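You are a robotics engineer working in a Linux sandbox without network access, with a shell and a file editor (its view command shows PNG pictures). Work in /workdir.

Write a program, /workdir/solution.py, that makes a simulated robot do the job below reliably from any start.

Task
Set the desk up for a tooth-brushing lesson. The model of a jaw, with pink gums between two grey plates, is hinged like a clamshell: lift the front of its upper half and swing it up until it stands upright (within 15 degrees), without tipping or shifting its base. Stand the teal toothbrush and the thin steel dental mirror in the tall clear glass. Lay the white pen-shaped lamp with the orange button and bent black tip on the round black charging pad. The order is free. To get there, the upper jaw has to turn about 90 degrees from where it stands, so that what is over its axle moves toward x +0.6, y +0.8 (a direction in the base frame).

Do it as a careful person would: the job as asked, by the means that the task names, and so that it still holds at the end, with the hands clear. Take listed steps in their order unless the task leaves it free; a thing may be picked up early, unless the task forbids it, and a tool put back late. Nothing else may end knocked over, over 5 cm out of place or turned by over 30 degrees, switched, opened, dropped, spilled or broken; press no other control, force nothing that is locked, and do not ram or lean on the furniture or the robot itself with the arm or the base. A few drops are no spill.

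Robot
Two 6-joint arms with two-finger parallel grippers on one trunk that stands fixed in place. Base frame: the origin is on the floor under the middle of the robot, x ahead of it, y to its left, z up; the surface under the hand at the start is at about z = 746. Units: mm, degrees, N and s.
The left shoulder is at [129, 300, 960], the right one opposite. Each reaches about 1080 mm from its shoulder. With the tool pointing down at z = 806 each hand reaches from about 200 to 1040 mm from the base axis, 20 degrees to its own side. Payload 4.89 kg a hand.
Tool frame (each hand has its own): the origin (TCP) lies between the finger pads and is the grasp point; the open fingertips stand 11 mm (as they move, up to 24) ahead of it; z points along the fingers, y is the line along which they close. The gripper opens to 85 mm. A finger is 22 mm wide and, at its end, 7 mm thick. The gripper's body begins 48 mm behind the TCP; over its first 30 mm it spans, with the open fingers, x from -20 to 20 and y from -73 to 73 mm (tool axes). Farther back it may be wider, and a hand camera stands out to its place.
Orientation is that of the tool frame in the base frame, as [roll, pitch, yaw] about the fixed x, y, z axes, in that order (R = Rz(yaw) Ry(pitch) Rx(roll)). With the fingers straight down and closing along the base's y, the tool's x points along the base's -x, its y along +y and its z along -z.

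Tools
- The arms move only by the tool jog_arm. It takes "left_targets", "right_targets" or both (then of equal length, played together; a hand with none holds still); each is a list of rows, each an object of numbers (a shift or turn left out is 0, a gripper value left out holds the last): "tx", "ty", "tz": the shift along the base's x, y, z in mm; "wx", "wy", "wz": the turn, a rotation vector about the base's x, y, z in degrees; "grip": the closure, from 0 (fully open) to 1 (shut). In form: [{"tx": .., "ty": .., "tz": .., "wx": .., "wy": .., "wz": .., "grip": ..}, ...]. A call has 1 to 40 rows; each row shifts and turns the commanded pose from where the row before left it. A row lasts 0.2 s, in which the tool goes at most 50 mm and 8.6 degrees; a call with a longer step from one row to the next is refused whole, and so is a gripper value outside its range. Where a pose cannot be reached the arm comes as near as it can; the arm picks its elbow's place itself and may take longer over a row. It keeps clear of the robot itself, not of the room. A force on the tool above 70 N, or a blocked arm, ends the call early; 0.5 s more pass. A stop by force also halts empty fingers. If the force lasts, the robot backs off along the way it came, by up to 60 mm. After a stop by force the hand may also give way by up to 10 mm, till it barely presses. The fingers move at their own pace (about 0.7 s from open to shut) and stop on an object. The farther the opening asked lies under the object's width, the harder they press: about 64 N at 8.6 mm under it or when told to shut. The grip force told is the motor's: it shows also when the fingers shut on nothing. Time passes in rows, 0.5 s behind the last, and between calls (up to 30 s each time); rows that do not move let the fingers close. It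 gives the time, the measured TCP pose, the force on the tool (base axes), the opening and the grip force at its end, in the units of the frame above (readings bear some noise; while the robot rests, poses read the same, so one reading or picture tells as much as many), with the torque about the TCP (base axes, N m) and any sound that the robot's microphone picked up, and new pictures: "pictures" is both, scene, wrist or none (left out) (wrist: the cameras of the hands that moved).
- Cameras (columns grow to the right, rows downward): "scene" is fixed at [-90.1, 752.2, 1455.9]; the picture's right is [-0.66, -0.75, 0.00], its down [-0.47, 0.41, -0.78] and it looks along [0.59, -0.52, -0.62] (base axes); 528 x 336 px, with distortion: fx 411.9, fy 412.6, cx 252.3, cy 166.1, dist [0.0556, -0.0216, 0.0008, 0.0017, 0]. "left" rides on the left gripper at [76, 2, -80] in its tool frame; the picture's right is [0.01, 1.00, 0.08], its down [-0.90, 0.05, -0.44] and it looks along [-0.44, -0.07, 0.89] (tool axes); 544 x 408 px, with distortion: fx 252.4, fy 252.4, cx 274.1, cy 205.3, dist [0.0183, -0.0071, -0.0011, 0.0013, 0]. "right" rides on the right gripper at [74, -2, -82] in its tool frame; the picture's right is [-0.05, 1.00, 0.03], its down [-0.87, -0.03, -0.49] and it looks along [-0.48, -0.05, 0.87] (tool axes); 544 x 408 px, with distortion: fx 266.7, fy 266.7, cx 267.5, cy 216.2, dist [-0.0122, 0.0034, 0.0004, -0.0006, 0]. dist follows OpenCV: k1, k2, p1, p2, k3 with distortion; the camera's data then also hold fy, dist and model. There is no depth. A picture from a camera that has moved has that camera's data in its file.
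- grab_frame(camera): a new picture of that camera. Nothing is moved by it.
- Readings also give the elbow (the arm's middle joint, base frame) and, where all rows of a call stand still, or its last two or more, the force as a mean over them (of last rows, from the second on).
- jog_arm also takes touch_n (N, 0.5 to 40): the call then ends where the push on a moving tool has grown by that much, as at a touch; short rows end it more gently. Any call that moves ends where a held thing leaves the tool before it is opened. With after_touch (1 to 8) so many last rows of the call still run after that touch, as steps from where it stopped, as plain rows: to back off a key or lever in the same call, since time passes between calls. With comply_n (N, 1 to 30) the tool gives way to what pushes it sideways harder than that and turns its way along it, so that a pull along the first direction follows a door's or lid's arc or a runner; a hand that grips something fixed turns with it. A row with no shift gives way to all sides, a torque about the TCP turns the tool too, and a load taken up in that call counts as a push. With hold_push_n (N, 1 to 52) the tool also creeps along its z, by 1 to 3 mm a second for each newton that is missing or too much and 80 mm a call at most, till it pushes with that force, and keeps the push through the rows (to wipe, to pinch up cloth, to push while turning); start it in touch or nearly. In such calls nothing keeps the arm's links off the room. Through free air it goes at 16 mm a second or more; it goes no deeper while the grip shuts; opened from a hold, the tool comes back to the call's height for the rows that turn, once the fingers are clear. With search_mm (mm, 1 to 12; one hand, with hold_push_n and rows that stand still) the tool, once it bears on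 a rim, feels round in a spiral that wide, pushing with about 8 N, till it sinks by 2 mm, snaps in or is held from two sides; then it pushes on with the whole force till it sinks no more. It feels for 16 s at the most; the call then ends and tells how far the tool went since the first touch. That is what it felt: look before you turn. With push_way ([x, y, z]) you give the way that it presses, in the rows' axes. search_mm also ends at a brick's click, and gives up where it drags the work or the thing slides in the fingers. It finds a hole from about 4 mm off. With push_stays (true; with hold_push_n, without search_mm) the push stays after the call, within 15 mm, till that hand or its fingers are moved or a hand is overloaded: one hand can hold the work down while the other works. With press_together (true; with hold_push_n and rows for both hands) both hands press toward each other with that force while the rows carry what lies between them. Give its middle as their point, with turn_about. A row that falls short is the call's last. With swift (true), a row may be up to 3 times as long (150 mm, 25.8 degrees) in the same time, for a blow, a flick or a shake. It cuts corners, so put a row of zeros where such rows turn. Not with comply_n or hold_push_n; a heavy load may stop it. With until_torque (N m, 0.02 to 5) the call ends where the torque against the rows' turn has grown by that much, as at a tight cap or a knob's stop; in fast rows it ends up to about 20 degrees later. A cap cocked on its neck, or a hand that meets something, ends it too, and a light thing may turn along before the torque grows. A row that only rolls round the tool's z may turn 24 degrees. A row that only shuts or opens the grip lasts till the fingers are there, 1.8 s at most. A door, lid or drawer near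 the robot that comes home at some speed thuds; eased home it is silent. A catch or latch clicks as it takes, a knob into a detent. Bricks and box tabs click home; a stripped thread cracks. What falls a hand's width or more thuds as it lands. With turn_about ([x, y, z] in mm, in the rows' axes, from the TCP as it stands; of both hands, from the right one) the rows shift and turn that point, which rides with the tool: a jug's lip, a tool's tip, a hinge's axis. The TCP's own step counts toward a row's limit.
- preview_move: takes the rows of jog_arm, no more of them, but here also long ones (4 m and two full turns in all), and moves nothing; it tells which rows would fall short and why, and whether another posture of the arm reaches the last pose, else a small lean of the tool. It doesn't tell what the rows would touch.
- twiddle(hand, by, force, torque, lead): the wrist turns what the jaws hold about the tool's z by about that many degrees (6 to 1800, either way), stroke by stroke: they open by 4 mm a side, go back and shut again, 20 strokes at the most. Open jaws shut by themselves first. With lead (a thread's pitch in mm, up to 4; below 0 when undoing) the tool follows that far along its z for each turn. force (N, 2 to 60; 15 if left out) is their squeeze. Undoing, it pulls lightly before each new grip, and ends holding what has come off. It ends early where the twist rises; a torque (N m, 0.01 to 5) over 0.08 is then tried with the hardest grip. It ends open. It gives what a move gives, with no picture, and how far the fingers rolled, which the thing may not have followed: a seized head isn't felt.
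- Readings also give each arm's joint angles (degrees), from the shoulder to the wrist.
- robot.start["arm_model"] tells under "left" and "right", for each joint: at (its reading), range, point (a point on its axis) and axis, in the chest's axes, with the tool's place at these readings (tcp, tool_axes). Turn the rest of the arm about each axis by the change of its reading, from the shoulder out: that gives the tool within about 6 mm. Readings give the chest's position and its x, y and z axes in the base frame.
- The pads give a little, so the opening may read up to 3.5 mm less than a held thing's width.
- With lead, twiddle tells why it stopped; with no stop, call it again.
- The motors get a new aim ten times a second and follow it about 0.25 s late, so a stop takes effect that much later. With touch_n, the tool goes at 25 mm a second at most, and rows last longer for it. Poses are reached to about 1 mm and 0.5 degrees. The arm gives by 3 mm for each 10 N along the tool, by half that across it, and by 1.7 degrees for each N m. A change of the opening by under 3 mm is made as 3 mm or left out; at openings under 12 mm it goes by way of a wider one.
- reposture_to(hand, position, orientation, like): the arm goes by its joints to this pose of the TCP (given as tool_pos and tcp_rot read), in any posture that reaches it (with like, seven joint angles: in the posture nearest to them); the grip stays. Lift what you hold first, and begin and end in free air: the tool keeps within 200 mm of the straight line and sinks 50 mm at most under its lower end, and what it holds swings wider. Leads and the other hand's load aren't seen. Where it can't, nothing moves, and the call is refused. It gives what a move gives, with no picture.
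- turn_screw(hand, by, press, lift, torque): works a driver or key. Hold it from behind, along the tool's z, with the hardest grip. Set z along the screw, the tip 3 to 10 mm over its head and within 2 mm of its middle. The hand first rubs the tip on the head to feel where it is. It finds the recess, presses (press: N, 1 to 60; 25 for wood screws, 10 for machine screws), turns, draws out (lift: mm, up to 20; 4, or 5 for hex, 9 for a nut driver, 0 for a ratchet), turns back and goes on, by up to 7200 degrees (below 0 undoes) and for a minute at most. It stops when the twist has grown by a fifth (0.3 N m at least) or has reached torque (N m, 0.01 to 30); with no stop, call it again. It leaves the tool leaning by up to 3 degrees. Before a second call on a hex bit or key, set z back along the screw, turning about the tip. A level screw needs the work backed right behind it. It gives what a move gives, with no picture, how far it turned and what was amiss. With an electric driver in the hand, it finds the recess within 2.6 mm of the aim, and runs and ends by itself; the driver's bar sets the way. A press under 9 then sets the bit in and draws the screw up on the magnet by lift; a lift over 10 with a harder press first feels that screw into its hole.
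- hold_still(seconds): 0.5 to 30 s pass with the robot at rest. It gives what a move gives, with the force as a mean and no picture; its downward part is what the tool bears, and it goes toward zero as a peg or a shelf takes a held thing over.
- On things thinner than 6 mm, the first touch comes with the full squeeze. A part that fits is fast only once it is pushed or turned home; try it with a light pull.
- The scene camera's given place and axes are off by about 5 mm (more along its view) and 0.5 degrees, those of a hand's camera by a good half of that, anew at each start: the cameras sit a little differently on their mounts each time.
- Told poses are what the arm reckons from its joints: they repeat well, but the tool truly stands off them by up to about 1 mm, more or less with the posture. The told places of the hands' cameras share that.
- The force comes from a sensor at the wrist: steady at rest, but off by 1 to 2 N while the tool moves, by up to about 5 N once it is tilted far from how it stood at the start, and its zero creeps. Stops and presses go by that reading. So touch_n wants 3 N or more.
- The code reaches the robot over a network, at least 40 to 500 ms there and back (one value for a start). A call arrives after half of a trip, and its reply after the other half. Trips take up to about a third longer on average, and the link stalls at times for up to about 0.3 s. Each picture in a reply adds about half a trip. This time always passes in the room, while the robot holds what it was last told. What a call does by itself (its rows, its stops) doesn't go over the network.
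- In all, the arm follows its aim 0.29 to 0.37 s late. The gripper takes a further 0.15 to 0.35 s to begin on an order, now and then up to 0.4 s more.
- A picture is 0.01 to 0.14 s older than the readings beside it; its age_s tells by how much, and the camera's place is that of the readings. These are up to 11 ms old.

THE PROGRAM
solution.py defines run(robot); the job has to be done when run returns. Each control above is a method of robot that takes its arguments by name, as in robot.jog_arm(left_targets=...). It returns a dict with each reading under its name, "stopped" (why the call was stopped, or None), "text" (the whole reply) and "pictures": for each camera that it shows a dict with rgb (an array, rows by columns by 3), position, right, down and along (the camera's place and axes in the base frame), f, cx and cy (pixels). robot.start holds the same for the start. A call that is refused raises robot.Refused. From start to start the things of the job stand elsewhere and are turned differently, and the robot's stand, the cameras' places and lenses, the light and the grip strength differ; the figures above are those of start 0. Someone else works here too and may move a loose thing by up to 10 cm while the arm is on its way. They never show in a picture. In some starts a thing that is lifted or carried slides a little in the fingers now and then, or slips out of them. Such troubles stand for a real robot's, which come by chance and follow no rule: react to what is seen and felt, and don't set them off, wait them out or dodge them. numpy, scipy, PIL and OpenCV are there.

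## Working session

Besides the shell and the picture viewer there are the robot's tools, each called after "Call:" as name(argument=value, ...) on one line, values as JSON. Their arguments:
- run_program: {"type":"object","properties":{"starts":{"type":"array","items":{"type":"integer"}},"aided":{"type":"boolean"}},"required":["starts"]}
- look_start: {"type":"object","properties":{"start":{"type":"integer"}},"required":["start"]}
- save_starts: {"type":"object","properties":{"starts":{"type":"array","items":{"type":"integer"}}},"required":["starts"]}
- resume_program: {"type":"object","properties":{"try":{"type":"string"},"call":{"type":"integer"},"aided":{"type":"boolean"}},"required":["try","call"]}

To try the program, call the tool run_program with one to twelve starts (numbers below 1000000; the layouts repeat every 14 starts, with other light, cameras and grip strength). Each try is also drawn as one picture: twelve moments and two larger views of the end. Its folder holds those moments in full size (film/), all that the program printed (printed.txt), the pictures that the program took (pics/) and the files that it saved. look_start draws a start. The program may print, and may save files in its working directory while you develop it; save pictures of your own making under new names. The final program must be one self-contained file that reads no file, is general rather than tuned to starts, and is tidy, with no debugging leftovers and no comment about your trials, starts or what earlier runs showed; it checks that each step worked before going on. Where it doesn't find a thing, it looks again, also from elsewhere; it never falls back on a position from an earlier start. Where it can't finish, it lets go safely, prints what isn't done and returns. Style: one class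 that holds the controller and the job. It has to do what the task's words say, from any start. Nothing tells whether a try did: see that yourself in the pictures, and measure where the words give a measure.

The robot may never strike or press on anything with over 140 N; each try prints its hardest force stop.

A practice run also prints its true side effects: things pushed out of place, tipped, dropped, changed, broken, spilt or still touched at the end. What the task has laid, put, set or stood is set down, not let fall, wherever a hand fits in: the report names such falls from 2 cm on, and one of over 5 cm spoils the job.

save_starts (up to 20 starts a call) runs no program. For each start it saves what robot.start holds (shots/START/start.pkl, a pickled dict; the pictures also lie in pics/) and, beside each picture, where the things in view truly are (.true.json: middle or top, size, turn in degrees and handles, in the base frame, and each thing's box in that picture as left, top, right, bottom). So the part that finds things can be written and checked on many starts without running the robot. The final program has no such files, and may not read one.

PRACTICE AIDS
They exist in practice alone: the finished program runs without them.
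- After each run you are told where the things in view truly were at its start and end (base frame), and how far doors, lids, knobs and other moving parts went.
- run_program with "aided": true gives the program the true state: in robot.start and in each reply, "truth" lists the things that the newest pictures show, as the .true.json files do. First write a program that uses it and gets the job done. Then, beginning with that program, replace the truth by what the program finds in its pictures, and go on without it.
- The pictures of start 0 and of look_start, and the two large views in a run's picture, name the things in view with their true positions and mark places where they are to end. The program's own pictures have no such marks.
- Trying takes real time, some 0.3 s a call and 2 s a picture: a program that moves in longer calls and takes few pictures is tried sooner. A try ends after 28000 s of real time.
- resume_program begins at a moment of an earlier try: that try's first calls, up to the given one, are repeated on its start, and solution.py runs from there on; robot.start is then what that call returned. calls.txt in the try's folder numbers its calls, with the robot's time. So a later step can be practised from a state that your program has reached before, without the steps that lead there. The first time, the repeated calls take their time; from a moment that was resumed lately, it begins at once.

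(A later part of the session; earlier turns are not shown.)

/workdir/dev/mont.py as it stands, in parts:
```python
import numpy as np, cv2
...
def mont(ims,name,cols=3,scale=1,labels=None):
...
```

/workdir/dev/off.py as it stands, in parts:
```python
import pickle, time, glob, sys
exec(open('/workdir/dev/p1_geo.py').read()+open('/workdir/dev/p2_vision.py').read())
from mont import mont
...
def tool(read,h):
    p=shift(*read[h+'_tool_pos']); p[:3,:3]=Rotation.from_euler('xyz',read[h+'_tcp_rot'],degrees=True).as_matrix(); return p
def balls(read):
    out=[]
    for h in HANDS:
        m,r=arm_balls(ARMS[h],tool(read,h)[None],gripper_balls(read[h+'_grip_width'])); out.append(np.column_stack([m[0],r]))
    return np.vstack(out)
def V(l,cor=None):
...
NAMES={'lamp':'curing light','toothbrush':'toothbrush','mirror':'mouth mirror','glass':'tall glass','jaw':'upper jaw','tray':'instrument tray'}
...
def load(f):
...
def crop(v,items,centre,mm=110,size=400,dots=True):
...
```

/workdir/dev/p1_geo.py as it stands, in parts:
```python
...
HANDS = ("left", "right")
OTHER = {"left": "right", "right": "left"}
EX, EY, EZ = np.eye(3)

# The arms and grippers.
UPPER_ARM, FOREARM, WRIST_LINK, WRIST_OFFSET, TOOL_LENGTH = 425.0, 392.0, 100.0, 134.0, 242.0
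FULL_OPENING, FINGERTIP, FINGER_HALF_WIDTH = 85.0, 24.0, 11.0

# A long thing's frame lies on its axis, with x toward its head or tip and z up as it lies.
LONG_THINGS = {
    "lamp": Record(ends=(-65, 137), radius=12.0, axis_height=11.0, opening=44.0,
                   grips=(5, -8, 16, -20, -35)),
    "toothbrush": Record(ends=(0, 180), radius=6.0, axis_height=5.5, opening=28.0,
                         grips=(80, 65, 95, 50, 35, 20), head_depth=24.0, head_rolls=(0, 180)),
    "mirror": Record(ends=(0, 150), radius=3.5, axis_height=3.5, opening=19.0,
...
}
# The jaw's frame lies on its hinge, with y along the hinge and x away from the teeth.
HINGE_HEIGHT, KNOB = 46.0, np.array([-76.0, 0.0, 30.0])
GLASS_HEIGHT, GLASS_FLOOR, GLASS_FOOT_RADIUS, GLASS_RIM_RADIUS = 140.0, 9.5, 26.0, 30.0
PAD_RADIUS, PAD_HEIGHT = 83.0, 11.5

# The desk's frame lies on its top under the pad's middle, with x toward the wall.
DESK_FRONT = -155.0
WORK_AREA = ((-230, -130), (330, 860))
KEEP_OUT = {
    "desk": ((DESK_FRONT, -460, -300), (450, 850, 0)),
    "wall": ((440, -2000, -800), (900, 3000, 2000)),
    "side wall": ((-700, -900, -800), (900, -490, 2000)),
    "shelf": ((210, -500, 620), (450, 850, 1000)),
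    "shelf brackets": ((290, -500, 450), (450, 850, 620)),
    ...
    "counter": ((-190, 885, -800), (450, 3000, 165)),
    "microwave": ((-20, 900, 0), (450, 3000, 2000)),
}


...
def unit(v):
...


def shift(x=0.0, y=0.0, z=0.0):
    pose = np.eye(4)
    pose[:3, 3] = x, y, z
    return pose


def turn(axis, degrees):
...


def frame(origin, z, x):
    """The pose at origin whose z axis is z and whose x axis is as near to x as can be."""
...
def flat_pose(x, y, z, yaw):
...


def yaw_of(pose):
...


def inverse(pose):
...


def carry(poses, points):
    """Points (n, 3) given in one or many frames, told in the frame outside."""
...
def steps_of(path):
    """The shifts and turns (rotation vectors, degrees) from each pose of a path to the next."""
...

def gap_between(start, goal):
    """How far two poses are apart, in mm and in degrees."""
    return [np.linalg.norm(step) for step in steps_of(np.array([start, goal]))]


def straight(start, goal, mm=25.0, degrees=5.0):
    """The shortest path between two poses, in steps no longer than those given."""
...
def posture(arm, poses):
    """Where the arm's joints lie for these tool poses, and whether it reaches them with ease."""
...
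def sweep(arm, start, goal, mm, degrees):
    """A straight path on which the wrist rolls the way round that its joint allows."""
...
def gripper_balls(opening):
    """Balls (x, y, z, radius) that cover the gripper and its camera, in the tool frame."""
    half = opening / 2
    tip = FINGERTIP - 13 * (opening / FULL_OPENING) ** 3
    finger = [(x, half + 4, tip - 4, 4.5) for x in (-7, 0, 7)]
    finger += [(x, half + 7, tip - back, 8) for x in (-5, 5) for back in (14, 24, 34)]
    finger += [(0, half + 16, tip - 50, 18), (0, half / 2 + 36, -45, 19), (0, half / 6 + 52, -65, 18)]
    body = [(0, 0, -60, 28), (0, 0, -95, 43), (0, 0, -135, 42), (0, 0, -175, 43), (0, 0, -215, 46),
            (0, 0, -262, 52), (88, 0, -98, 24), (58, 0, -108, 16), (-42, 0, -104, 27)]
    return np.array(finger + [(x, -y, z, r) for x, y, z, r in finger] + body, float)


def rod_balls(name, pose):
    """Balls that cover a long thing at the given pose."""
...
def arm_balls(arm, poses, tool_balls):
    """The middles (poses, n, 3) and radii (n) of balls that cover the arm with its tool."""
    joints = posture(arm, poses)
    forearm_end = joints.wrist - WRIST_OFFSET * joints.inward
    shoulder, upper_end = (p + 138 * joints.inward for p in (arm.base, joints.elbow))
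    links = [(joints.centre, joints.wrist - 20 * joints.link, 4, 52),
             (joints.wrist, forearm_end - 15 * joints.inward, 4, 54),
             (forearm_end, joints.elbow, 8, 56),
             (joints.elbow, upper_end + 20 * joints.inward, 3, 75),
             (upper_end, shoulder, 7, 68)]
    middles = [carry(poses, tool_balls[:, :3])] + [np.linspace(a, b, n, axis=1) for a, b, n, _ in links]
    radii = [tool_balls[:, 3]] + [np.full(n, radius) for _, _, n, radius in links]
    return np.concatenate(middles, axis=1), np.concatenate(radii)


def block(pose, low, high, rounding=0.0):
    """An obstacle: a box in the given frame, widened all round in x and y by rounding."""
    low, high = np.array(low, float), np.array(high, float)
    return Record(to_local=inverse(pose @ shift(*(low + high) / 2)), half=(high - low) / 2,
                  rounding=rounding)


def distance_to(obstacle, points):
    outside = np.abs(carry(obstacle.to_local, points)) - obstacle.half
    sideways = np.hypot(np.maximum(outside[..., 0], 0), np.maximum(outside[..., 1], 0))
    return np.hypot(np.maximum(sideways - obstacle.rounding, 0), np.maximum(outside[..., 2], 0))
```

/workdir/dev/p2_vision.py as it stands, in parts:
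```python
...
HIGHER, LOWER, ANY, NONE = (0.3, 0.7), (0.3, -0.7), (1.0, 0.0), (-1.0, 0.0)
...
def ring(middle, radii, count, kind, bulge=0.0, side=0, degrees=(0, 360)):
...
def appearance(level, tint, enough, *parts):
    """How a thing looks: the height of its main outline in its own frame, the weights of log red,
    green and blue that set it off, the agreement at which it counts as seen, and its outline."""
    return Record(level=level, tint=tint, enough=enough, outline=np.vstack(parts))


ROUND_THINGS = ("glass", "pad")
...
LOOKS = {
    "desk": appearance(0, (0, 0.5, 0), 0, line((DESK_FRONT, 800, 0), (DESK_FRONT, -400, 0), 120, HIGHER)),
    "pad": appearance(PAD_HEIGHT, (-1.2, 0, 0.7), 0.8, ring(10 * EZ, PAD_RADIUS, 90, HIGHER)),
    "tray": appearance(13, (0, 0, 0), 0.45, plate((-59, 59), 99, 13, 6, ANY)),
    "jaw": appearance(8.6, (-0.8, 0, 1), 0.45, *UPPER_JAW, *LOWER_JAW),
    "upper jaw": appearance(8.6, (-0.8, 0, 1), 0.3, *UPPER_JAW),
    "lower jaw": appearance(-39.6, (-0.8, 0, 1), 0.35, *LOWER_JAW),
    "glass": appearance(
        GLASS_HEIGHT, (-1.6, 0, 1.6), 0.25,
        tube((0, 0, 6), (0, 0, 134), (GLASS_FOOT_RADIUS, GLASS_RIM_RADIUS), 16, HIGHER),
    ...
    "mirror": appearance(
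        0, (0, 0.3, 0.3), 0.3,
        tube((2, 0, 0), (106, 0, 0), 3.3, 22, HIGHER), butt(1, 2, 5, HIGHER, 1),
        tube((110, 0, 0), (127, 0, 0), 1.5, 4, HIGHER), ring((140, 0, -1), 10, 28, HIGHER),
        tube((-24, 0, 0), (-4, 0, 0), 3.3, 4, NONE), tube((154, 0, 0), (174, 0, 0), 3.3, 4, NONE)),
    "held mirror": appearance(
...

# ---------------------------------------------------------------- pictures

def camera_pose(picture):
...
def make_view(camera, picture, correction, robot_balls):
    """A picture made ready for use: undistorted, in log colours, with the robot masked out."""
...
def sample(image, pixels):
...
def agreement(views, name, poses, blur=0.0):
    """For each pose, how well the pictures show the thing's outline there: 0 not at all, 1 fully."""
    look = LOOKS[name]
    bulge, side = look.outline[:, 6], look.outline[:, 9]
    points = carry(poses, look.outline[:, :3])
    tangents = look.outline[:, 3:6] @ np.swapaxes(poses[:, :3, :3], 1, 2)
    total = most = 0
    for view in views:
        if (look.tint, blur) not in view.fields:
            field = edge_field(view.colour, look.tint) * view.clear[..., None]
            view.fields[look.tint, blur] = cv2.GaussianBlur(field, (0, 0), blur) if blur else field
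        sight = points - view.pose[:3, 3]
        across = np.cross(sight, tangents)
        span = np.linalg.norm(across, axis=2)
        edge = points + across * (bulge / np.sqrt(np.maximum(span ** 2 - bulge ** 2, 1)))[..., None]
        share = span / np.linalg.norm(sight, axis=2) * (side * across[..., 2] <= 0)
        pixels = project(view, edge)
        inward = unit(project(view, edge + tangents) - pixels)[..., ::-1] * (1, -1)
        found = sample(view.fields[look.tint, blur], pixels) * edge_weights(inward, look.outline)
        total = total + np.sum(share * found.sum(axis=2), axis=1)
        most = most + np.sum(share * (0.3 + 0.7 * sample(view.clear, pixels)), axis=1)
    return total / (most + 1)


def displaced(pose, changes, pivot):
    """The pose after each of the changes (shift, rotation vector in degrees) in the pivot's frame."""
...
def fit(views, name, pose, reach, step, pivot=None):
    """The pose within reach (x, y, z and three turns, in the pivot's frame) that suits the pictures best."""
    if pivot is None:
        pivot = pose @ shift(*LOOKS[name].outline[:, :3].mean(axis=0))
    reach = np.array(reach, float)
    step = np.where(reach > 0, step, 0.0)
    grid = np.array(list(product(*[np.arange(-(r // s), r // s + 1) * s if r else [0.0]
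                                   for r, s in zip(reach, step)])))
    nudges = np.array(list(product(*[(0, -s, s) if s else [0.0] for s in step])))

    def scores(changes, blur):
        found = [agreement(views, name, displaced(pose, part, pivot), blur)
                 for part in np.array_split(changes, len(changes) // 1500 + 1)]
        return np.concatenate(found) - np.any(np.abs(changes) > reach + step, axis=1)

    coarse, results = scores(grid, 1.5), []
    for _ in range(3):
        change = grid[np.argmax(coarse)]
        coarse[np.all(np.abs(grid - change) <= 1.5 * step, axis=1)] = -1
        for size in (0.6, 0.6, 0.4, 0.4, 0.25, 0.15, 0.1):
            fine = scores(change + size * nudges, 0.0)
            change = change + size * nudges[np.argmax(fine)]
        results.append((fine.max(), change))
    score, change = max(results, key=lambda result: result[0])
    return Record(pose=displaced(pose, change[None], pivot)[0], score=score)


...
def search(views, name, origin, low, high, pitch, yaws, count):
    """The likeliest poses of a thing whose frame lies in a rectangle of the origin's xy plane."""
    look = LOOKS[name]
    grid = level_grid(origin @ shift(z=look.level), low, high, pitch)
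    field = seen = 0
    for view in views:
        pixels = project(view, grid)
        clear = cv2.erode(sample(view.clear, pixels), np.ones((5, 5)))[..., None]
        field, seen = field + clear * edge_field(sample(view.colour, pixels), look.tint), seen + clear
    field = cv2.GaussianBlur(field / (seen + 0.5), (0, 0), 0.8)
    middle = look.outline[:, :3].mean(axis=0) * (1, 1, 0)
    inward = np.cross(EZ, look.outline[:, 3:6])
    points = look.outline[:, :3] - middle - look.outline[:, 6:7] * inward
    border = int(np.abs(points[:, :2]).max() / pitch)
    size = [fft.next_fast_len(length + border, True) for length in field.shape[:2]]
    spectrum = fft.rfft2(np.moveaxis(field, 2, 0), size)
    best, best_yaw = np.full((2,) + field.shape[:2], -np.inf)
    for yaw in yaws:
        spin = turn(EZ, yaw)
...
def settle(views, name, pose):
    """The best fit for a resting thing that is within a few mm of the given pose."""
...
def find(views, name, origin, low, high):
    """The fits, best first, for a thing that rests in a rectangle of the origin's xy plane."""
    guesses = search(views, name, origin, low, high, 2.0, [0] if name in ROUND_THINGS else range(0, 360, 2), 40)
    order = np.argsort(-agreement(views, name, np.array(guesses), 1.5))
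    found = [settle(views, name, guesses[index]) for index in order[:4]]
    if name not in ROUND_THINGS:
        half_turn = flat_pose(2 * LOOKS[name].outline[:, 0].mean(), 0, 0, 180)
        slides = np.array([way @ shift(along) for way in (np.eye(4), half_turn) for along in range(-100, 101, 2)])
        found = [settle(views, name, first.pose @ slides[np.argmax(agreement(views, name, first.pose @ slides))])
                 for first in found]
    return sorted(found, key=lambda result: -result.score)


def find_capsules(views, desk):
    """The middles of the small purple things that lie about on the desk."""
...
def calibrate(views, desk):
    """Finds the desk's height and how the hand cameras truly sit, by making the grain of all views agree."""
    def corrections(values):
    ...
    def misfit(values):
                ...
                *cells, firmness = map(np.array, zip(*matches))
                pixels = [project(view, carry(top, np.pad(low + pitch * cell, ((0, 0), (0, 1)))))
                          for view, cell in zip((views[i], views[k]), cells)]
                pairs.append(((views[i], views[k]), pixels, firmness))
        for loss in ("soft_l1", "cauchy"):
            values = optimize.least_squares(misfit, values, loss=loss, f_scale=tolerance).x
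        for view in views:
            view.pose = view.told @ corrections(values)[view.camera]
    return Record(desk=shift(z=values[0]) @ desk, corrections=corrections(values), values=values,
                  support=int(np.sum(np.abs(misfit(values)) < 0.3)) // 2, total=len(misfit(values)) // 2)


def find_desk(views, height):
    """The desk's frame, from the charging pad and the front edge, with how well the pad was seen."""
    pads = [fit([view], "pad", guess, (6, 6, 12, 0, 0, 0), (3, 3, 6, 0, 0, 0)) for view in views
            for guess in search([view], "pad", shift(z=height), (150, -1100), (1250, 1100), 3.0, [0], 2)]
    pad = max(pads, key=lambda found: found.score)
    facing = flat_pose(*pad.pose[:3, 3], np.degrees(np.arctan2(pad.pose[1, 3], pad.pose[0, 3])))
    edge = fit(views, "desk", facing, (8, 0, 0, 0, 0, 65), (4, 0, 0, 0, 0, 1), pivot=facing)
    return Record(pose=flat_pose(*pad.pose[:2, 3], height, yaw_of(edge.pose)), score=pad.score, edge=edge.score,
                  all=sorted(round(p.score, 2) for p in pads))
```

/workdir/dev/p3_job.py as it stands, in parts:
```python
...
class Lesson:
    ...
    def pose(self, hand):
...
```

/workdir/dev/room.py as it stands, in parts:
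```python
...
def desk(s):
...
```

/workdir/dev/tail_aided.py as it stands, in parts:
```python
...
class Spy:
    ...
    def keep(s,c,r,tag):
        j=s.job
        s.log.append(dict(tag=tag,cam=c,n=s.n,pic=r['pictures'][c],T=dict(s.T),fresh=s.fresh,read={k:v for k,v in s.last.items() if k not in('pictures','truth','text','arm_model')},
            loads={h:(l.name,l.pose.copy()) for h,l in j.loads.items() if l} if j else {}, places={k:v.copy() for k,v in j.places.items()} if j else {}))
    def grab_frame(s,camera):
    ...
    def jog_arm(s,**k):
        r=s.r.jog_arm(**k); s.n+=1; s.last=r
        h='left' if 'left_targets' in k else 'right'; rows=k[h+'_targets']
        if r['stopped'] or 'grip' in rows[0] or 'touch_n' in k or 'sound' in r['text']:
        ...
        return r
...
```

```bash
cd /workdir/dev && sed -i 's/        tube((-24, 0, 0), (-4, 0, 0), 3.3, 4, NONE), tube((154, 0, 0), (174, 0, 0), 3.3, 4, NONE)),/        *(tube((x, 0, 0), (x + 12, 0, 0), 3.3, 3, NONE) for x in (-17, 134, 155))),/' p2_vision.py && python t_find.py mirror && cat > t10.py <<'E'
from off import *
name=sys.argv[1]; ims=[];lab=[]; look='held '+name; rng=np.random.default_rng(0)
def held(vs,P,p):
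    r=fit(vs,look,p,(9,0,9,0,16,0),(3,1,3,1,2,1),P@shift(z=15))
    return fit(vs,look,r.pose,(4,1,1,0,3,3),(2,2,2,1,1.5,1.5))
for f in sys.argv[2].split(','):
    L,c=load('00*_start'+f); ls=[l for l in L if l['tag']=='load '+name][:6]
    for grp in (ls[1:3],ls[3:5],ls[5:6]):
        if not grp: continue
        vs=[V(l,c.corrections) for l in grp]; h=grp[0]['cam']; P=tool(grp[0]['read'],h); p=P@grp[0]['loads'][h][1]; piv=P@shift(z=15); t=time.time()
        ends=lambda q:carry(inverse(P)@q,np.outer(LONG_THINGS[name].ends,EX))
        if len(vs)>1: F=lambda p:held(vs,P,p)
        else: p=P@last; F=lambda p:fit(vs,look,p,(0,0,0,1,10,0),(1,1,1,1,.7,1),piv)
        r=F(p); last=inverse(P)@r.pose
        print(f,len(vs),round(r.score,2),(ends(r.pose)-ends(p)).ravel(),'true c',carry(inverse(r.pose),[grp[-1]['T'][NAMES[name]]['centre']])[0],round(time.time()-t,1),end=' perturbed: ')
        for k in range(5):
            q=F(displaced(r.pose,rng.uniform(-1,1,(1,6))*((5,0,5,0,10,0) if len(vs)>1 else (0,0,0,0,7,0)),piv)[0]); print(np.abs(ends(q.pose)-ends(r.pose)).max().round(1),end=' ')
        print()
        for v in vs:
            ims.append(crop(v,[(look,r.pose)],carry(p,[(85,0,0)])[0],95,330)); lab.append(f"{f} {agreement([v],look,r.pose[None])[0]:.2f}")
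mont(ims,'/tmp/a.png',5,1,lab)
E
python t10.py mirror 0,8,11,12;python t10.py toothbrush 0,8,11,12,4
```

```text
   0 wide mirror [-1.5  1.8 -0.2 -0.6] [(0.41, 2), (0.41, 2), (0.26, 634), (0.25, 658)] 4.3 true 0.41
   1 wide mirror [-1.   1.4  2.1 -0.9] [(0.46, 1), (0.46, 1), (0.26, 490), (0.24, 125)] 3.9 true 0.46
   2 wide mirror [ 0.4  1.4  3.8 -0.4] [(0.4, 1), (0.4, 1), (0.26, 311), (0.26, 333)] 4.3 true 0.4
   4 wide mirror [-9.1  3.3  1.4  1.2] [(0.34, 9), (0.24, 346), (0.24, 346), (0.22, 366)] 4.3 true 0.33
   8 wide mirror [-0.6 -0.  -4.   0.3] [(0.5, 0), (0.5, 0), (0.5, 1), (0.23, 184)] 3.9 true 0.5
   11 wide mirror [-2.7 -0.3 -0.   0.1] [(0.35, 2), (0.34, 51), (0.34, 51), (0.25, 322)] 4.1 true 0.35
   12 wide mirror [-4.   0.7  5.8 -0.5] [(0.43, 4), (0.43, 3), (0.42, 4), (0.25, 606)] 4.1 true 0.43
   0 loc mirror [-2.1  0.2 -0.8 -0.2] [(0.69, 2), (0.47, 104), (0.39, 151), (0.39, 146)] 0.6 true 0.69
   0 con mirror [-97.5 -23.5  -6.1 -78.3] [(0.44, 100), (0.43, 98), (0.41, 91), (0.4, 93)] 0.6 true 0.59
   1 loc mirror [-0.8  0.3  0.3 -0.6] [(0.68, 0), (0.68, 0), (0.37, 148), (0.37, 142)] 0.6 true 0.68
   1 con mirror [-0.5 -0.1  0.9 -0.6] [(0.59, 0), (0.59, 0), (0.48, 44), (0.34, 24)] 0.6 true 0.59
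   2 loc mirror [-1.  -0.1  1.4  0. ] [(0.72, 1), (0.72, 1), (0.72, 1), (0.36, 151)] 0.6 true 0.72
   2 con mirror [-0.6 -0.   3.2 -0.2] [(0.6, 0), (0.6, 0), (0.47, 69), (0.46, 43)] 0.6 true 0.6
   4 loc mirror [-2.1  0.2  0.6  0.7] [(0.63, 2), (0.63, 1), (0.63, 2), (0.32, 157)] 0.6 true 0.63
   4 con mirror [-1.7 -0.   0.2  0.7] [(0.74, 1), (0.74, 1), (0.43, 50), (0.4, 26)] 0.6 true 0.74
   8 loc mirror [-1.5 -0.1  0.2  0.5] [(0.7, 1), (0.7, 1), (0.7, 1), (0.7, 1)] 0.6 true 0.7
   8 con mirror [-1.1  0.2  2.9  0.4] [(0.61, 1), (0.6, 1), (0.6, 1), (0.41, 191)] 0.6 true 0.6
   11 loc mirror [-2.  -1.4  0.6  0.4] [(0.73, 2), (0.73, 2), (0.73, 2), (0.27, 169)] 0.6 true 0.73
   11 con mirror [-0.7 -1.5 -2.1  0. ] [(0.58, 1), (0.5, 68), (0.47, 44), (0.47, 44)] 0.6 true 0.58
   12 loc mirror [-69.6  -0.8   8.5 179.8] [(0.6, 69), (0.6, 45), (0.59, 68), (0.26, 84)] 0.6 true 0.55
   12 con mirror [ 0.6 -0.3 -2.7 -0.4] [(0.58, 0), (0.55, 5), (0.43, 69), (0.32, 65)] 0.6 true 0.58
0 2 0.52 [-0.1  2.3 -3.4 -0.3  0.5  2.7] true c [74.7  0.9 -1.1] 0.3 perturbed: 6.6 4.4 6.3 6.4 6.6 
0 2 0.48 [ 2.3 -0.6 -0.3  1.1  0.  -0.3] true c [74.1  1.  -2.7] 0.3 perturbed: 0.3 3.6 3.2 3.2 0.2 
0 1 0.33 [-20.6   0.2  -1.2   1.8  -0.    0.3] true c [74.8 -8.2 -2. ] 0.0 perturbed: 26.6 19.4 10.0 19.4 26.6 
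8 2 0.51 [ 0.9 -1.5 -4.7  0.4  0.7  8.1] true c [74.3 -1.3 -0.8] 0.3 perturbed: 0.5 0.7 0.7 0.4 0.3 
8 2 0.4 [-0.  -4.5 -2.2  0.9 -0.4 -2.1] true c [73.2 -0.2 -1.1] 0.3 perturbed: 2.6 2.0 2.3 2.6 2.6 
8 1 0.38 [-1.9 -4.7 -0.3  0.2  0.5  0. ] true c [72.4 -1.4  1.5] 0.0 perturbed: 4.8 4.7 4.9 4.8 4.9 
11 2 0.48 [ -1.4   0.1 -11.7  -1.8  -0.1  -2.2] true c [77.  -0.3 -5.7] 0.3 perturbed: 9.1 1.2 1.7 4.3 0.8 
11 2 0.47 [-0.5 -3.4 -0.9 -0.4  0.5 -0.8] true c [74.4 -0.7 -0.1] 0.3 perturbed: 0.1 0.4 0.1 0.1 0.2 
11 1 0.44 [-0.8 -1.9 -0.1  0.1  0.2  0. ] true c [74.  -1.   0.7] 0.0 perturbed: 0.0 0.2 0.2 0.2 0.0 
12 2 0.38 [-1.2  0.1 -1.9 -1.2 -2.3 -0.5] true c [72.4  0.9 -0.6] 0.3 perturbed: 0.4 0.1 0.2 0.5 0.4 
12 2 0.42 [-1.5 -2.6  0.6 -1.3  2.3  0.7] true c [74.6 -0.4 -0.6] 0.3 perturbed: 0.2 0.1 0.1 0.2 0.3 
12 1 0.3 [ 2.3 -0.6 -0.  -0.2  0.   0. ] true c [74.6  0.9  0.4] 0.0 perturbed: 0.0 0.2 0.1 0.1 0.2 
0 2 0.51 [ 2.2  2.8 -0.7  2.1  0.9  5.7] true c [88.2  1.2  3.9] 0.3 perturbed: 5.1 5.6 5.3 5.3 5.2 
0 2 0.65 [ 1.6 -1.1 -1.2 -6.  -0.9 -1. ] true c [89.2  1.3  3.1] 0.3 perturbed: 0.3 0.3 0.0 0.3 0.3 
0 1 0.47 [ 0.3  0.7  0.  -0.  -0.1  0. ] true c [89.3  0.3  4. ] 0.1 perturbed: 0.1 0.0 0.0 0.0 0.1 
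8 2 0.54 [-2.9 -0.7  1.1 -2.9  1.   2.3] true c [90.7 -0.7  1.7] 0.3 perturbed: 0.2 0.1 0.2 0.1 0.2 
8 2 0.65 [ 2.1  0.1 -1.  -5.  -0.6 -0.8] true c [87.3 -0.4  2. ] 0.3 perturbed: 1.4 1.1 1.4 1.4 1.8 
8 1 0.44 [-12.6   1.1  -0.3   1.2  -0.1  -0.3] true c [86.6 -1.1  2.1] 0.1 perturbed: 0.2 0.3 0.0 0.1 0.3 
11 2 0.53 [  0.3   4.4  -0.1  -0.8  -1.7 -18.7] true c [88.9  1.2 -7.7] 0.3 perturbed: 0.3 2.1 0.4 1.7 2.0 
11 2 0.65 [ 2.1  0.6 -1.  -4.9 -0.1 -0.8] true c [88.1  0.1  3.2] 0.3 perturbed: 0.3 0.2 0.2 0.1 0.1 
11 1 0.52 [ 1.3 -0.3 -0.  -0.1  0.   0. ] true c [88.6 -0.3  2.7] 0.1 perturbed: 0.1 0.0 0.1 0.1 0.1 
12 2 0.51 [-1.5 -1.4  0.  -0.1  0.3 -7.3] true c [91.2 -0.1 -0.9] 0.3 perturbed: 0.1 0.3 0.3 0.1 0.4 
12 2 0.65 [-1.7  0.4  3.1  5.2 -0.1  3.2] true c [92.6 -0.3  0.2] 0.3 perturbed: 0.3 0.2 0.0 0.3 1.3 
12 1 0.43 [-0.4 -3.2 -0.   0.   0.2  0. ] true c [93.1  1.4  0.9] 0.1 perturbed: 0.1 0.1 0.0 0.1 0.1 
4 2 0.61 [1.9 0.5 0.8 1.9 0.7 2.9] true c [91.9 -0.6  2.1] 0.3 perturbed: 0.1 1.8 0.2 1.9 1.9 
4 2 0.54 [ 0.3  2.  -0.3  0.3 -1.1  0.4] true c [89.3 -0.1  1.5] 0.3 perturbed: 0.2 0.2 0.1 0.1 0.2 
```

View /tmp/a.png

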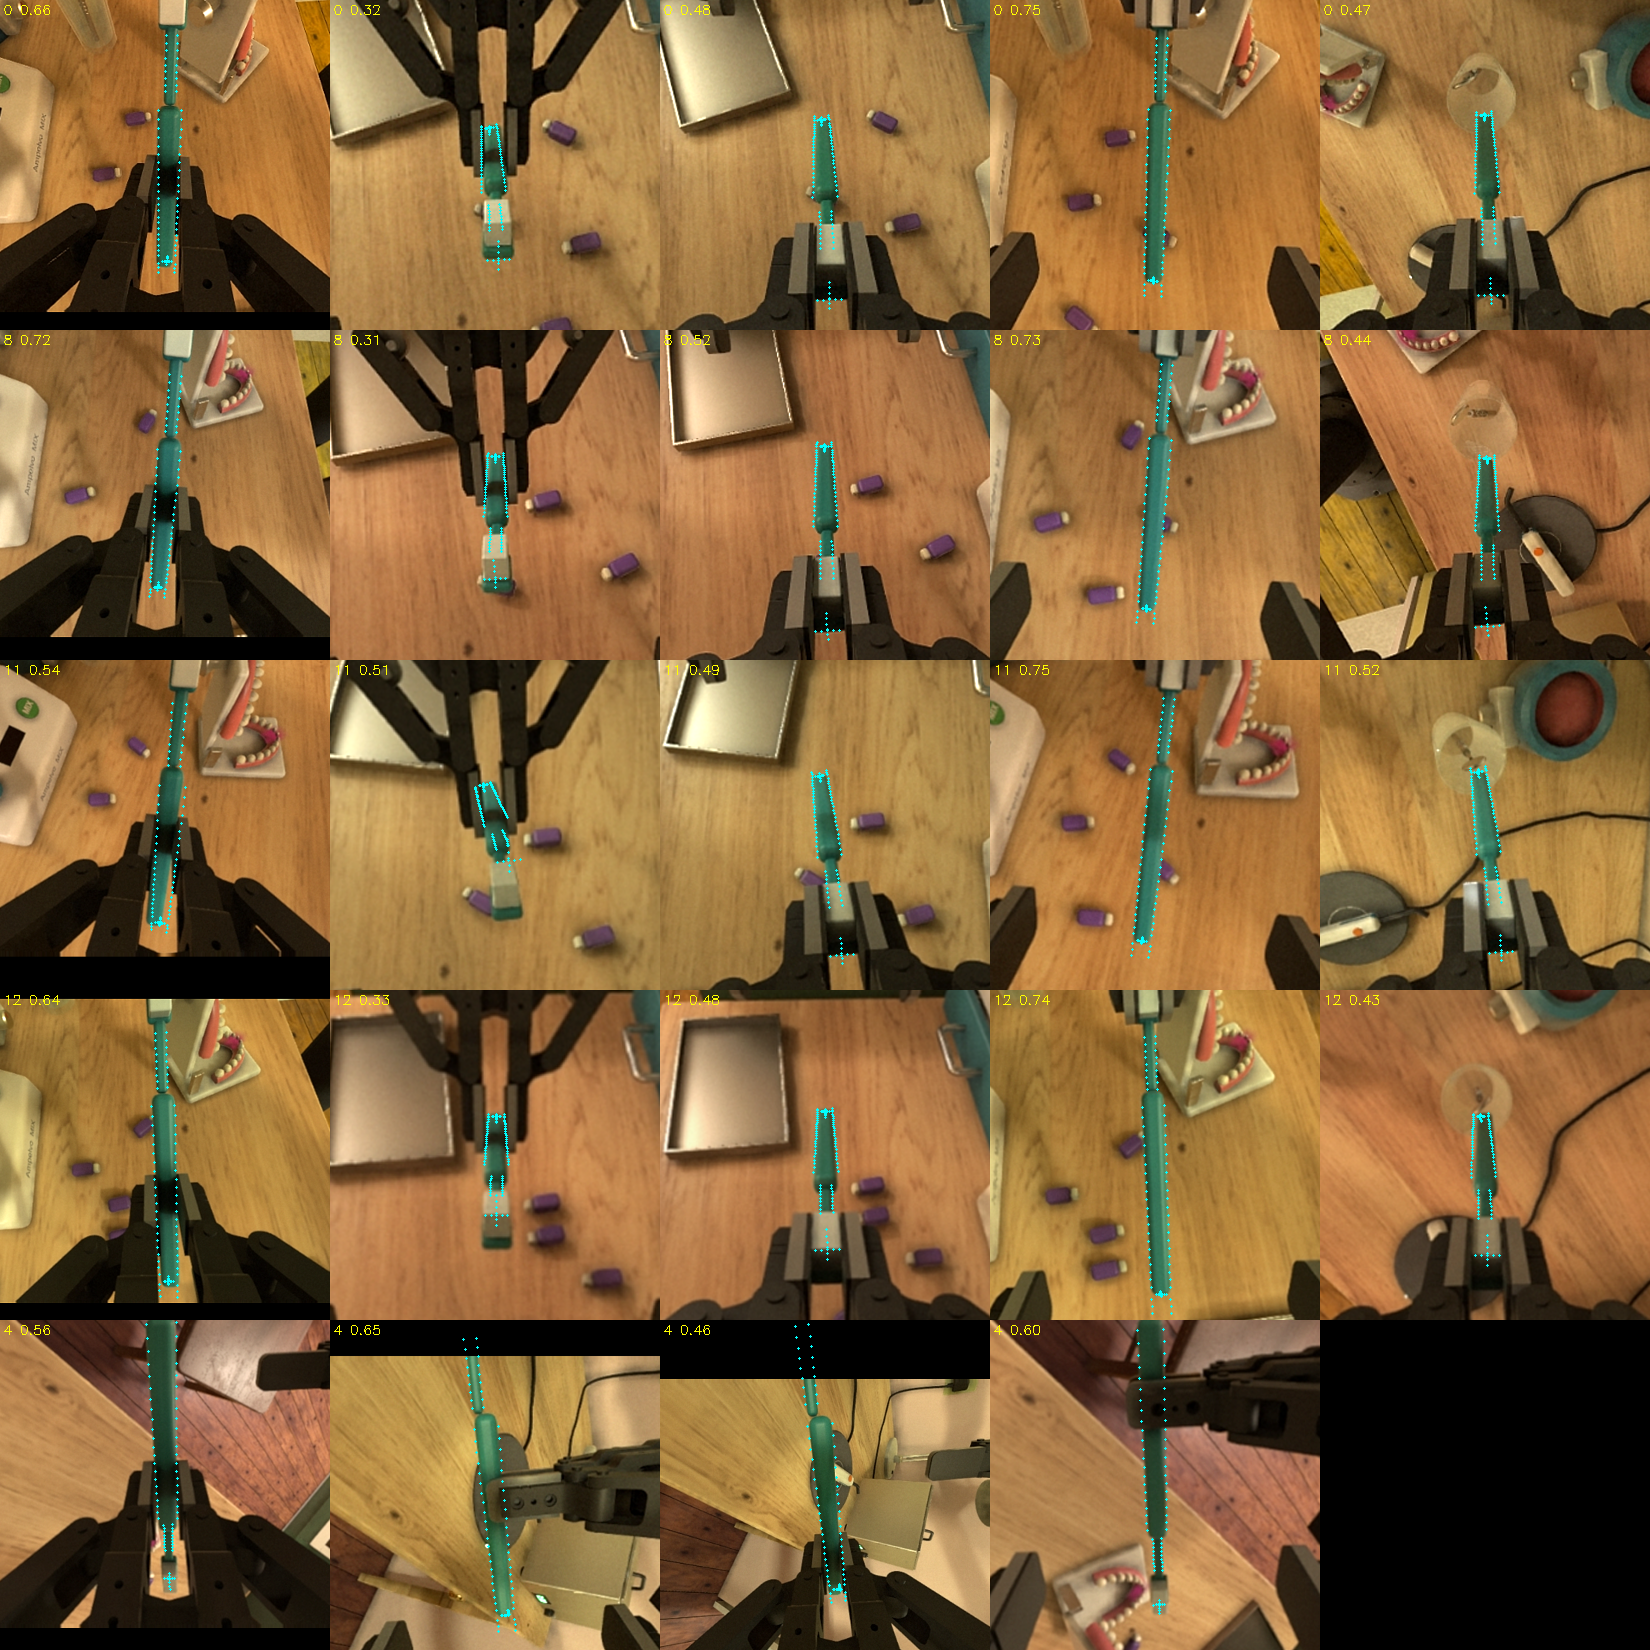

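```bash
cd /workdir/dev && cp p3_job.py p3_old.py && python - <<'E'
s=open('p2_vision.py').read()
s=s.replace("ring((140, 0, -1), 10, 28, HIGHER)","ring((140, 0, -1), 10.2, 28, ANY)")
s=s.replace("share * (0.3 + 0.7 * sample(view.clear, pixels))","share * (0.4 + 0.6 * sample(view.clear, pixels))")
s=s.replace('''corrections=corrections(values), values=values,
                  support=int(np.sum(np.abs(misfit(values)) < 0.3)) // 2, total=len(misfit(values)) // 2)''','''corrections=corrections(values),
                  support=np.sum(np.abs(misfit(values)) < 0.3) // 2)''')
a=s.index('def find_desk')
s=s[:a]+'''def desk_frame(views, pad):
    """The desk's frame, from the middle of the charging pad and the desk's front edge."""
    facing = flat_pose(*pad, np.degrees(np.arctan2(pad[1], pad[0])))
    edge = fit(views, "desk", facing, (8, 0, 0, 0, 0, 65), (4, 0, 0, 0, 0, 1), pivot=facing)
    return flat_pose(*pad, yaw_of(edge.pose))


def find_pad(views, height):
    """The best fit for the charging pad in any one view, on a top of about the given height."""
    return max((fit([view], "pad", guess, (6, 6, 12, 0, 0, 0), (3, 3, 6, 0, 0, 0)) for view in views
                for guess in search([view], "pad", shift(z=height), (150, -1100), (1250, 1100), 3.0, [0], 2)),
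               key=lambda found: found.score)


'''
s=s.replace('''    return Record(level=level, tint=tint, enough=enough, outline=np.vstack(parts))''','''    outline = np.vstack(parts)
    middle = (outline[:, :3].min(axis=0) + outline[:, :3].max(axis=0)) / 2
    return Record(level=level, tint=tint, enough=enough, outline=outline, middle=middle)''')
s=s.replace("shift(*LOOKS[name].outline[:, :3].mean(axis=0))","shift(*LOOKS[name].middle)").replace("look.outline[:, :3].mean(axis=0) * (1, 1, 0)","look.middle * (1, 1, 0)").replace("2 * LOOKS[name].outline[:, 0].mean()","2 * LOOKS[name].middle[0]")
s=s.replace('GLASS_HEIGHT, (-1.6, 0, 1.6), 0.25','GLASS_HEIGHT, (-1.6, 0, 1.6), 0.36').replace('0, (0, 0.3, 0.3), 0.3,','0, (0, 0.3, 0.3), 0.42,').replace('(-1.2, 0, 0.7), 0.8,','(-1.2, 0, 0.7), 0.5,')
open('p2_vision.py','w').write(s)

s=open('p1_geo.py').read()
a=s.index('LONG_THINGS = {'); b=s.index("# The jaw's frame")
s=s[:a]+'''# It is taken at one of its grips (x) with the fingers leaning sideways by one of its leans.
LONG_THINGS = {
    "lamp": Record(ends=(-65, 137), radius=12.0, axis_height=11.0, openings=(42, 34), widths=(19, 32),
                   grips=(5, -8, 16, -20, -35, -50, 52), leans=(0, 8, 16, 24)),
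    "toothbrush": Record(ends=(0, 180), radius=6.0, axis_height=5.5, openings=(28, 21), widths=(4, 18),
                         grips=(80, 65, 95, 50, 35, 108, 20), leans=(0, 4, 8),
                         head_depth=24.0, head_rolls=(0, 180), foot_offset=8.0),
    "mirror": Record(ends=(0, 150), radius=3.5, axis_height=3.5, openings=(20, 14), widths=(1.5, 12),
                     grips=(58, 72, 45, 86, 32, 18), leans=(0, 3),
                     head_depth=16.0, head_rolls=(90, 270), foot_offset=12.0),
}
'''+s[b:]
s=s.replace('PAD_RADIUS, PAD_HEIGHT = 83.0, 11.5\n','PAD_RADIUS, PAD_HEIGHT = 83.0, 11.5\nTRAY_HALF, TRAY_FLOOR, TRAY_HEIGHT = np.array([59.5, 99.5]), 4.0, 14.0\n')
s=s.replace('DESK_FRONT = -155.0\n','DESK_FRONT, USUAL_DESK_HEIGHT = -155.0, 750.0\n')
s=s.replace('''    "microwave": ((-20, 900, 0), (450, 3000, 2000)),
''','''    "microwave": ((-20, 900, 0), (450, 3000, 2000)),
    "chair": ((-1500, 100, -800), (-680, 1500, 180)),
''').replace('FULL_OPENING, FINGERTIP, FINGER_HALF_WIDTH = 85.0, 24.0, 11.0\n','FULL_OPENING, FINGERTIP, FINGER_HALF_WIDTH = 85.0, 24.0, 11.0\nTRUNK = (((-90, -560, 0), (150, 560, 800)), ((-90, -40, 0), (-10, 40, 2000)))\n')
s=s.replace('''    finger = [(x, half + 4, tip - 4, 4.5) for x in (-7, 0, 7)]
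    finger += [(x, half + 7, tip - back, 8) for x in (-5, 5) for back in (14, 24, 34)]
''','''    finger = [(x, half + 3.5, tip - back, 4) for x in (-8, 0, 8) for back in (4, 10)]
    finger += [(x, half + 7, tip - back, 8) for x in (-5, 5) for back in (22, 33)]
''')
s=s.replace('''    shoulder, upper_end = (p + 138 * joints.inward for p in (arm.base, joints.elbow))''','''    upper_middle, upper_end = (p + 138 * joints.inward for p in ((arm.base + joints.elbow) / 2, joints.elbow))''').replace("(upper_end, shoulder, 7, 68)","(upper_end, upper_middle, 4, 64)")
open('p1_geo.py','w').write(s.rstrip()+'\n\n\n')
E
cat > p3_job.py <<'E'
# ---------------------------------------------------------------- the job

class Lesson:
    """Drives the robot through the job. A step that fails raises RuntimeError and is tried anew."""

    def __init__(self, robot):
        self.robot = robot
        self.reading = robot.start
        chest = np.array(robot.start["chest position"])
        self.arms = {hand: Record(base=chest + robot.start["arm_model"][hand]["point"][0], side=side)
                     for hand, side in zip(HANDS, (-1, 1))}
        self.mounts = {hand: inverse(self.pose(hand)) @ camera_pose(robot.start["pictures"][hand])
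                       for hand in HANDS}
        self.corrections = {camera: np.eye(4) for camera in HANDS + ("scene",)}
        self.desk = None
        self.places = {}
        self.capsules = []
        self.jaw_angle = 0.0
        self.in_glass = {}
        self.loads = dict.fromkeys(HANDS)
        self.setbacks = 0
        self.chance = np.random.default_rng(0)

    # ------------------------------------------------------------ moving

    def pose(self, hand):
        pose = shift(*self.reading[hand + "_tool_pos"])
        pose[:3, :3] = Rotation.from_euler("xyz", self.reading[hand + "_tcp_rot"], degrees=True).as_matrix()
        return pose

    def opening(self, hand):
        return self.reading[hand + "_grip_width"]

    def jog(self, hand, rows, **options):
        """Plays rows on one hand and tells why they were stopped, if they were."""
        for first in range(0, len(rows), MOST_ROWS):
            self.reading = self.robot.jog_arm(**{hand + "_targets": rows[first:first + MOST_ROWS]}, **options)
            if self.reading["stopped"]:
                return self.reading["stopped"]
        return None

    def follow(self, hand, path, **options):
        """Moves along a path and makes sure that the hand arrived."""
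        stopped = self.jog(hand, rows_of(path) + [REST], **options)
        mm, degrees = gap_between(self.pose(hand), path[-1])
        if stopped or mm > 10 or degrees > 4:
            raise RuntimeError(stopped or f"the {hand} hand fell {mm:.0f} mm short")

    def move(self, hand, goal, mm=15.0):
        """Moves straight to a pose near by, and takes out what error is left."""
        self.follow(hand, straight(self.pose(hand), goal, mm, 3.0))
        if gap_between(self.pose(hand), goal)[0] > 0.8:
            self.follow(hand, straight(self.pose(hand), goal, mm, 3.0))

    def feel(self, hand, goal, mm=1.0, force=3.0):
        """Creeps toward a pose and tells whether it was stopped on the way."""
        return bool(self.jog(hand, rows_of(straight(self.pose(hand), goal, mm, 1.0)) + [REST], touch_n=force))

    def set_fingers(self, hand, opening):
        self.jog(hand, [{"grip": float(np.clip(1 - opening / FULL_OPENING, 0, 1))}, REST])

    def let_go(self, hand, opening, way_out):
        """Opens the fingers a little, backs off to a pose, and opens them wide."""
        self.set_fingers(hand, opening)
        self.loads[hand] = None
        self.follow(hand, straight(self.pose(hand), way_out, 8.0, 3.0))
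        self.set_fingers(hand, FULL_OPENING)

    # ------------------------------------------------------------ planning

    def obstacles(self, ignore=()):
        found = [(name, block(self.desk, *corners)) for name, corners in KEEP_OUT.items()]
        found += [("trunk", block(np.eye(4), *corners)) for corners in TRUNK]
        found += [("capsule", block(shift(*spot), (0, 0, -7), (0, 0, 7), 18)) for spot in self.capsules]
        if "glass" not in self.places:
            found.append(("glass", block(self.desk, (*WORK_AREA[0], 0), (*WORK_AREA[1], FILLED_HEIGHT))))
        for name, pose in self.places.items():
            found += [(name, part) for part in blocks_of(name, pose, self.jaw_angle, self.in_glass)]
        return [obstacle for name, obstacle in found if name not in ignore]

    def tool_balls(self, hand, opening=None, load=None):
        balls = gripper_balls(self.opening(hand) if opening is None else opening)
        load = load or self.loads[hand]
        return np.vstack([balls, rod_balls(load.name, load.pose)]) if load else balls

    def room(self, hand, poses, opening=None, ignore=(), load=None):
        """For each pose, the arm's least distance from the furniture and things; -inf out of reach."""
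        reached = posture(self.arms[hand], poses).reached
        result = np.full(len(poses), -np.inf)
        if reached.any():
            middles, radii = arm_balls(self.arms[hand], poses[reached], self.tool_balls(hand, opening, load))
            result[reached] = np.min([(distance_to(obstacle, middles) - radii).min(axis=1)
                                      for obstacle in self.obstacles(ignore)], axis=0)
        return result

    def arms_apart(self, hand, poses):
        """For each pose of a hand, its arm's least distance from the other arm as that stands."""
        other = OTHER[hand]
        return least_gaps(arm_balls(self.arms[hand], poses, self.tool_balls(hand)),
                          arm_balls(self.arms[other], self.pose(other)[None], self.tool_balls(other)))

    def rank(self, options, wanted, least, **how):
        """The options (cost, hand, poses) that leave at least so much room, cheapest first.
        Room short of that wanted costs extra, and after setbacks chance gives other options a turn."""
        ranked = []
        for hand in HANDS:
            mine = [option for option in options if option.hand == hand]
            if mine:
                rooms = self.room(hand, np.concatenate([option.poses for option in mine]), **how)
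                for option, room in zip(mine, rooms.reshape(len(mine), -1).min(axis=1)):
                    if room > least:
                        option.cost += 100 * max(1 - room / wanted, 0) ** 2 + 8 * self.setbacks * self.chance.random()
                        ranked.append(option)
        return sorted(ranked, key=lambda option: option.cost)

    def route(self, hand, goal):
        """A short path to a pose that keeps well clear of everything and that the arm can follow, or None."""
        arm, start = self.arms[hand], self.pose(hand)
        pace = (36.0, 6.5) if self.loads[hand] else (48.0, 8.3)
        ends = np.array([start, goal])
        if self.arms_apart(hand, ends)[1] < 5:
            return None
        margin = min(self.room(hand, ends).min() - 2, 15.0) if posture(arm, ends).reached.all() else 0.0
        apart = min(self.arms_apart(hand, ends).min() - 2, 25.0)
        lowest = min(start[2, 3], goal[2, 3])
        for pull, erect in ((0, False), (100, False), (-80, False), (0, True), (150, True), (250, False)):
            ways = []
            for rise in (None, 0, 45, 90, 140, 200, 280, 380):
                stops = [start, goal]
                for end in ends if rise is not None else ():
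                    via = shift(*pull * unit(arm.base - end[:3, 3])[:2], max(lowest + rise - end[2, 3], 0)) @ end
                    stops.insert(-1, frame(via[:3, 3], -EZ, arm.base - via[:3, 3]) if erect else via)
                legs = [sweep(arm, a, b, *pace)[1:] for a, b in zip(stops, stops[1:])
                        if b is goal or not np.allclose(a, b)]
                path = np.concatenate([start[None]] + legs)
                room = self.room(hand, path[1:])
                if room.min() > margin:
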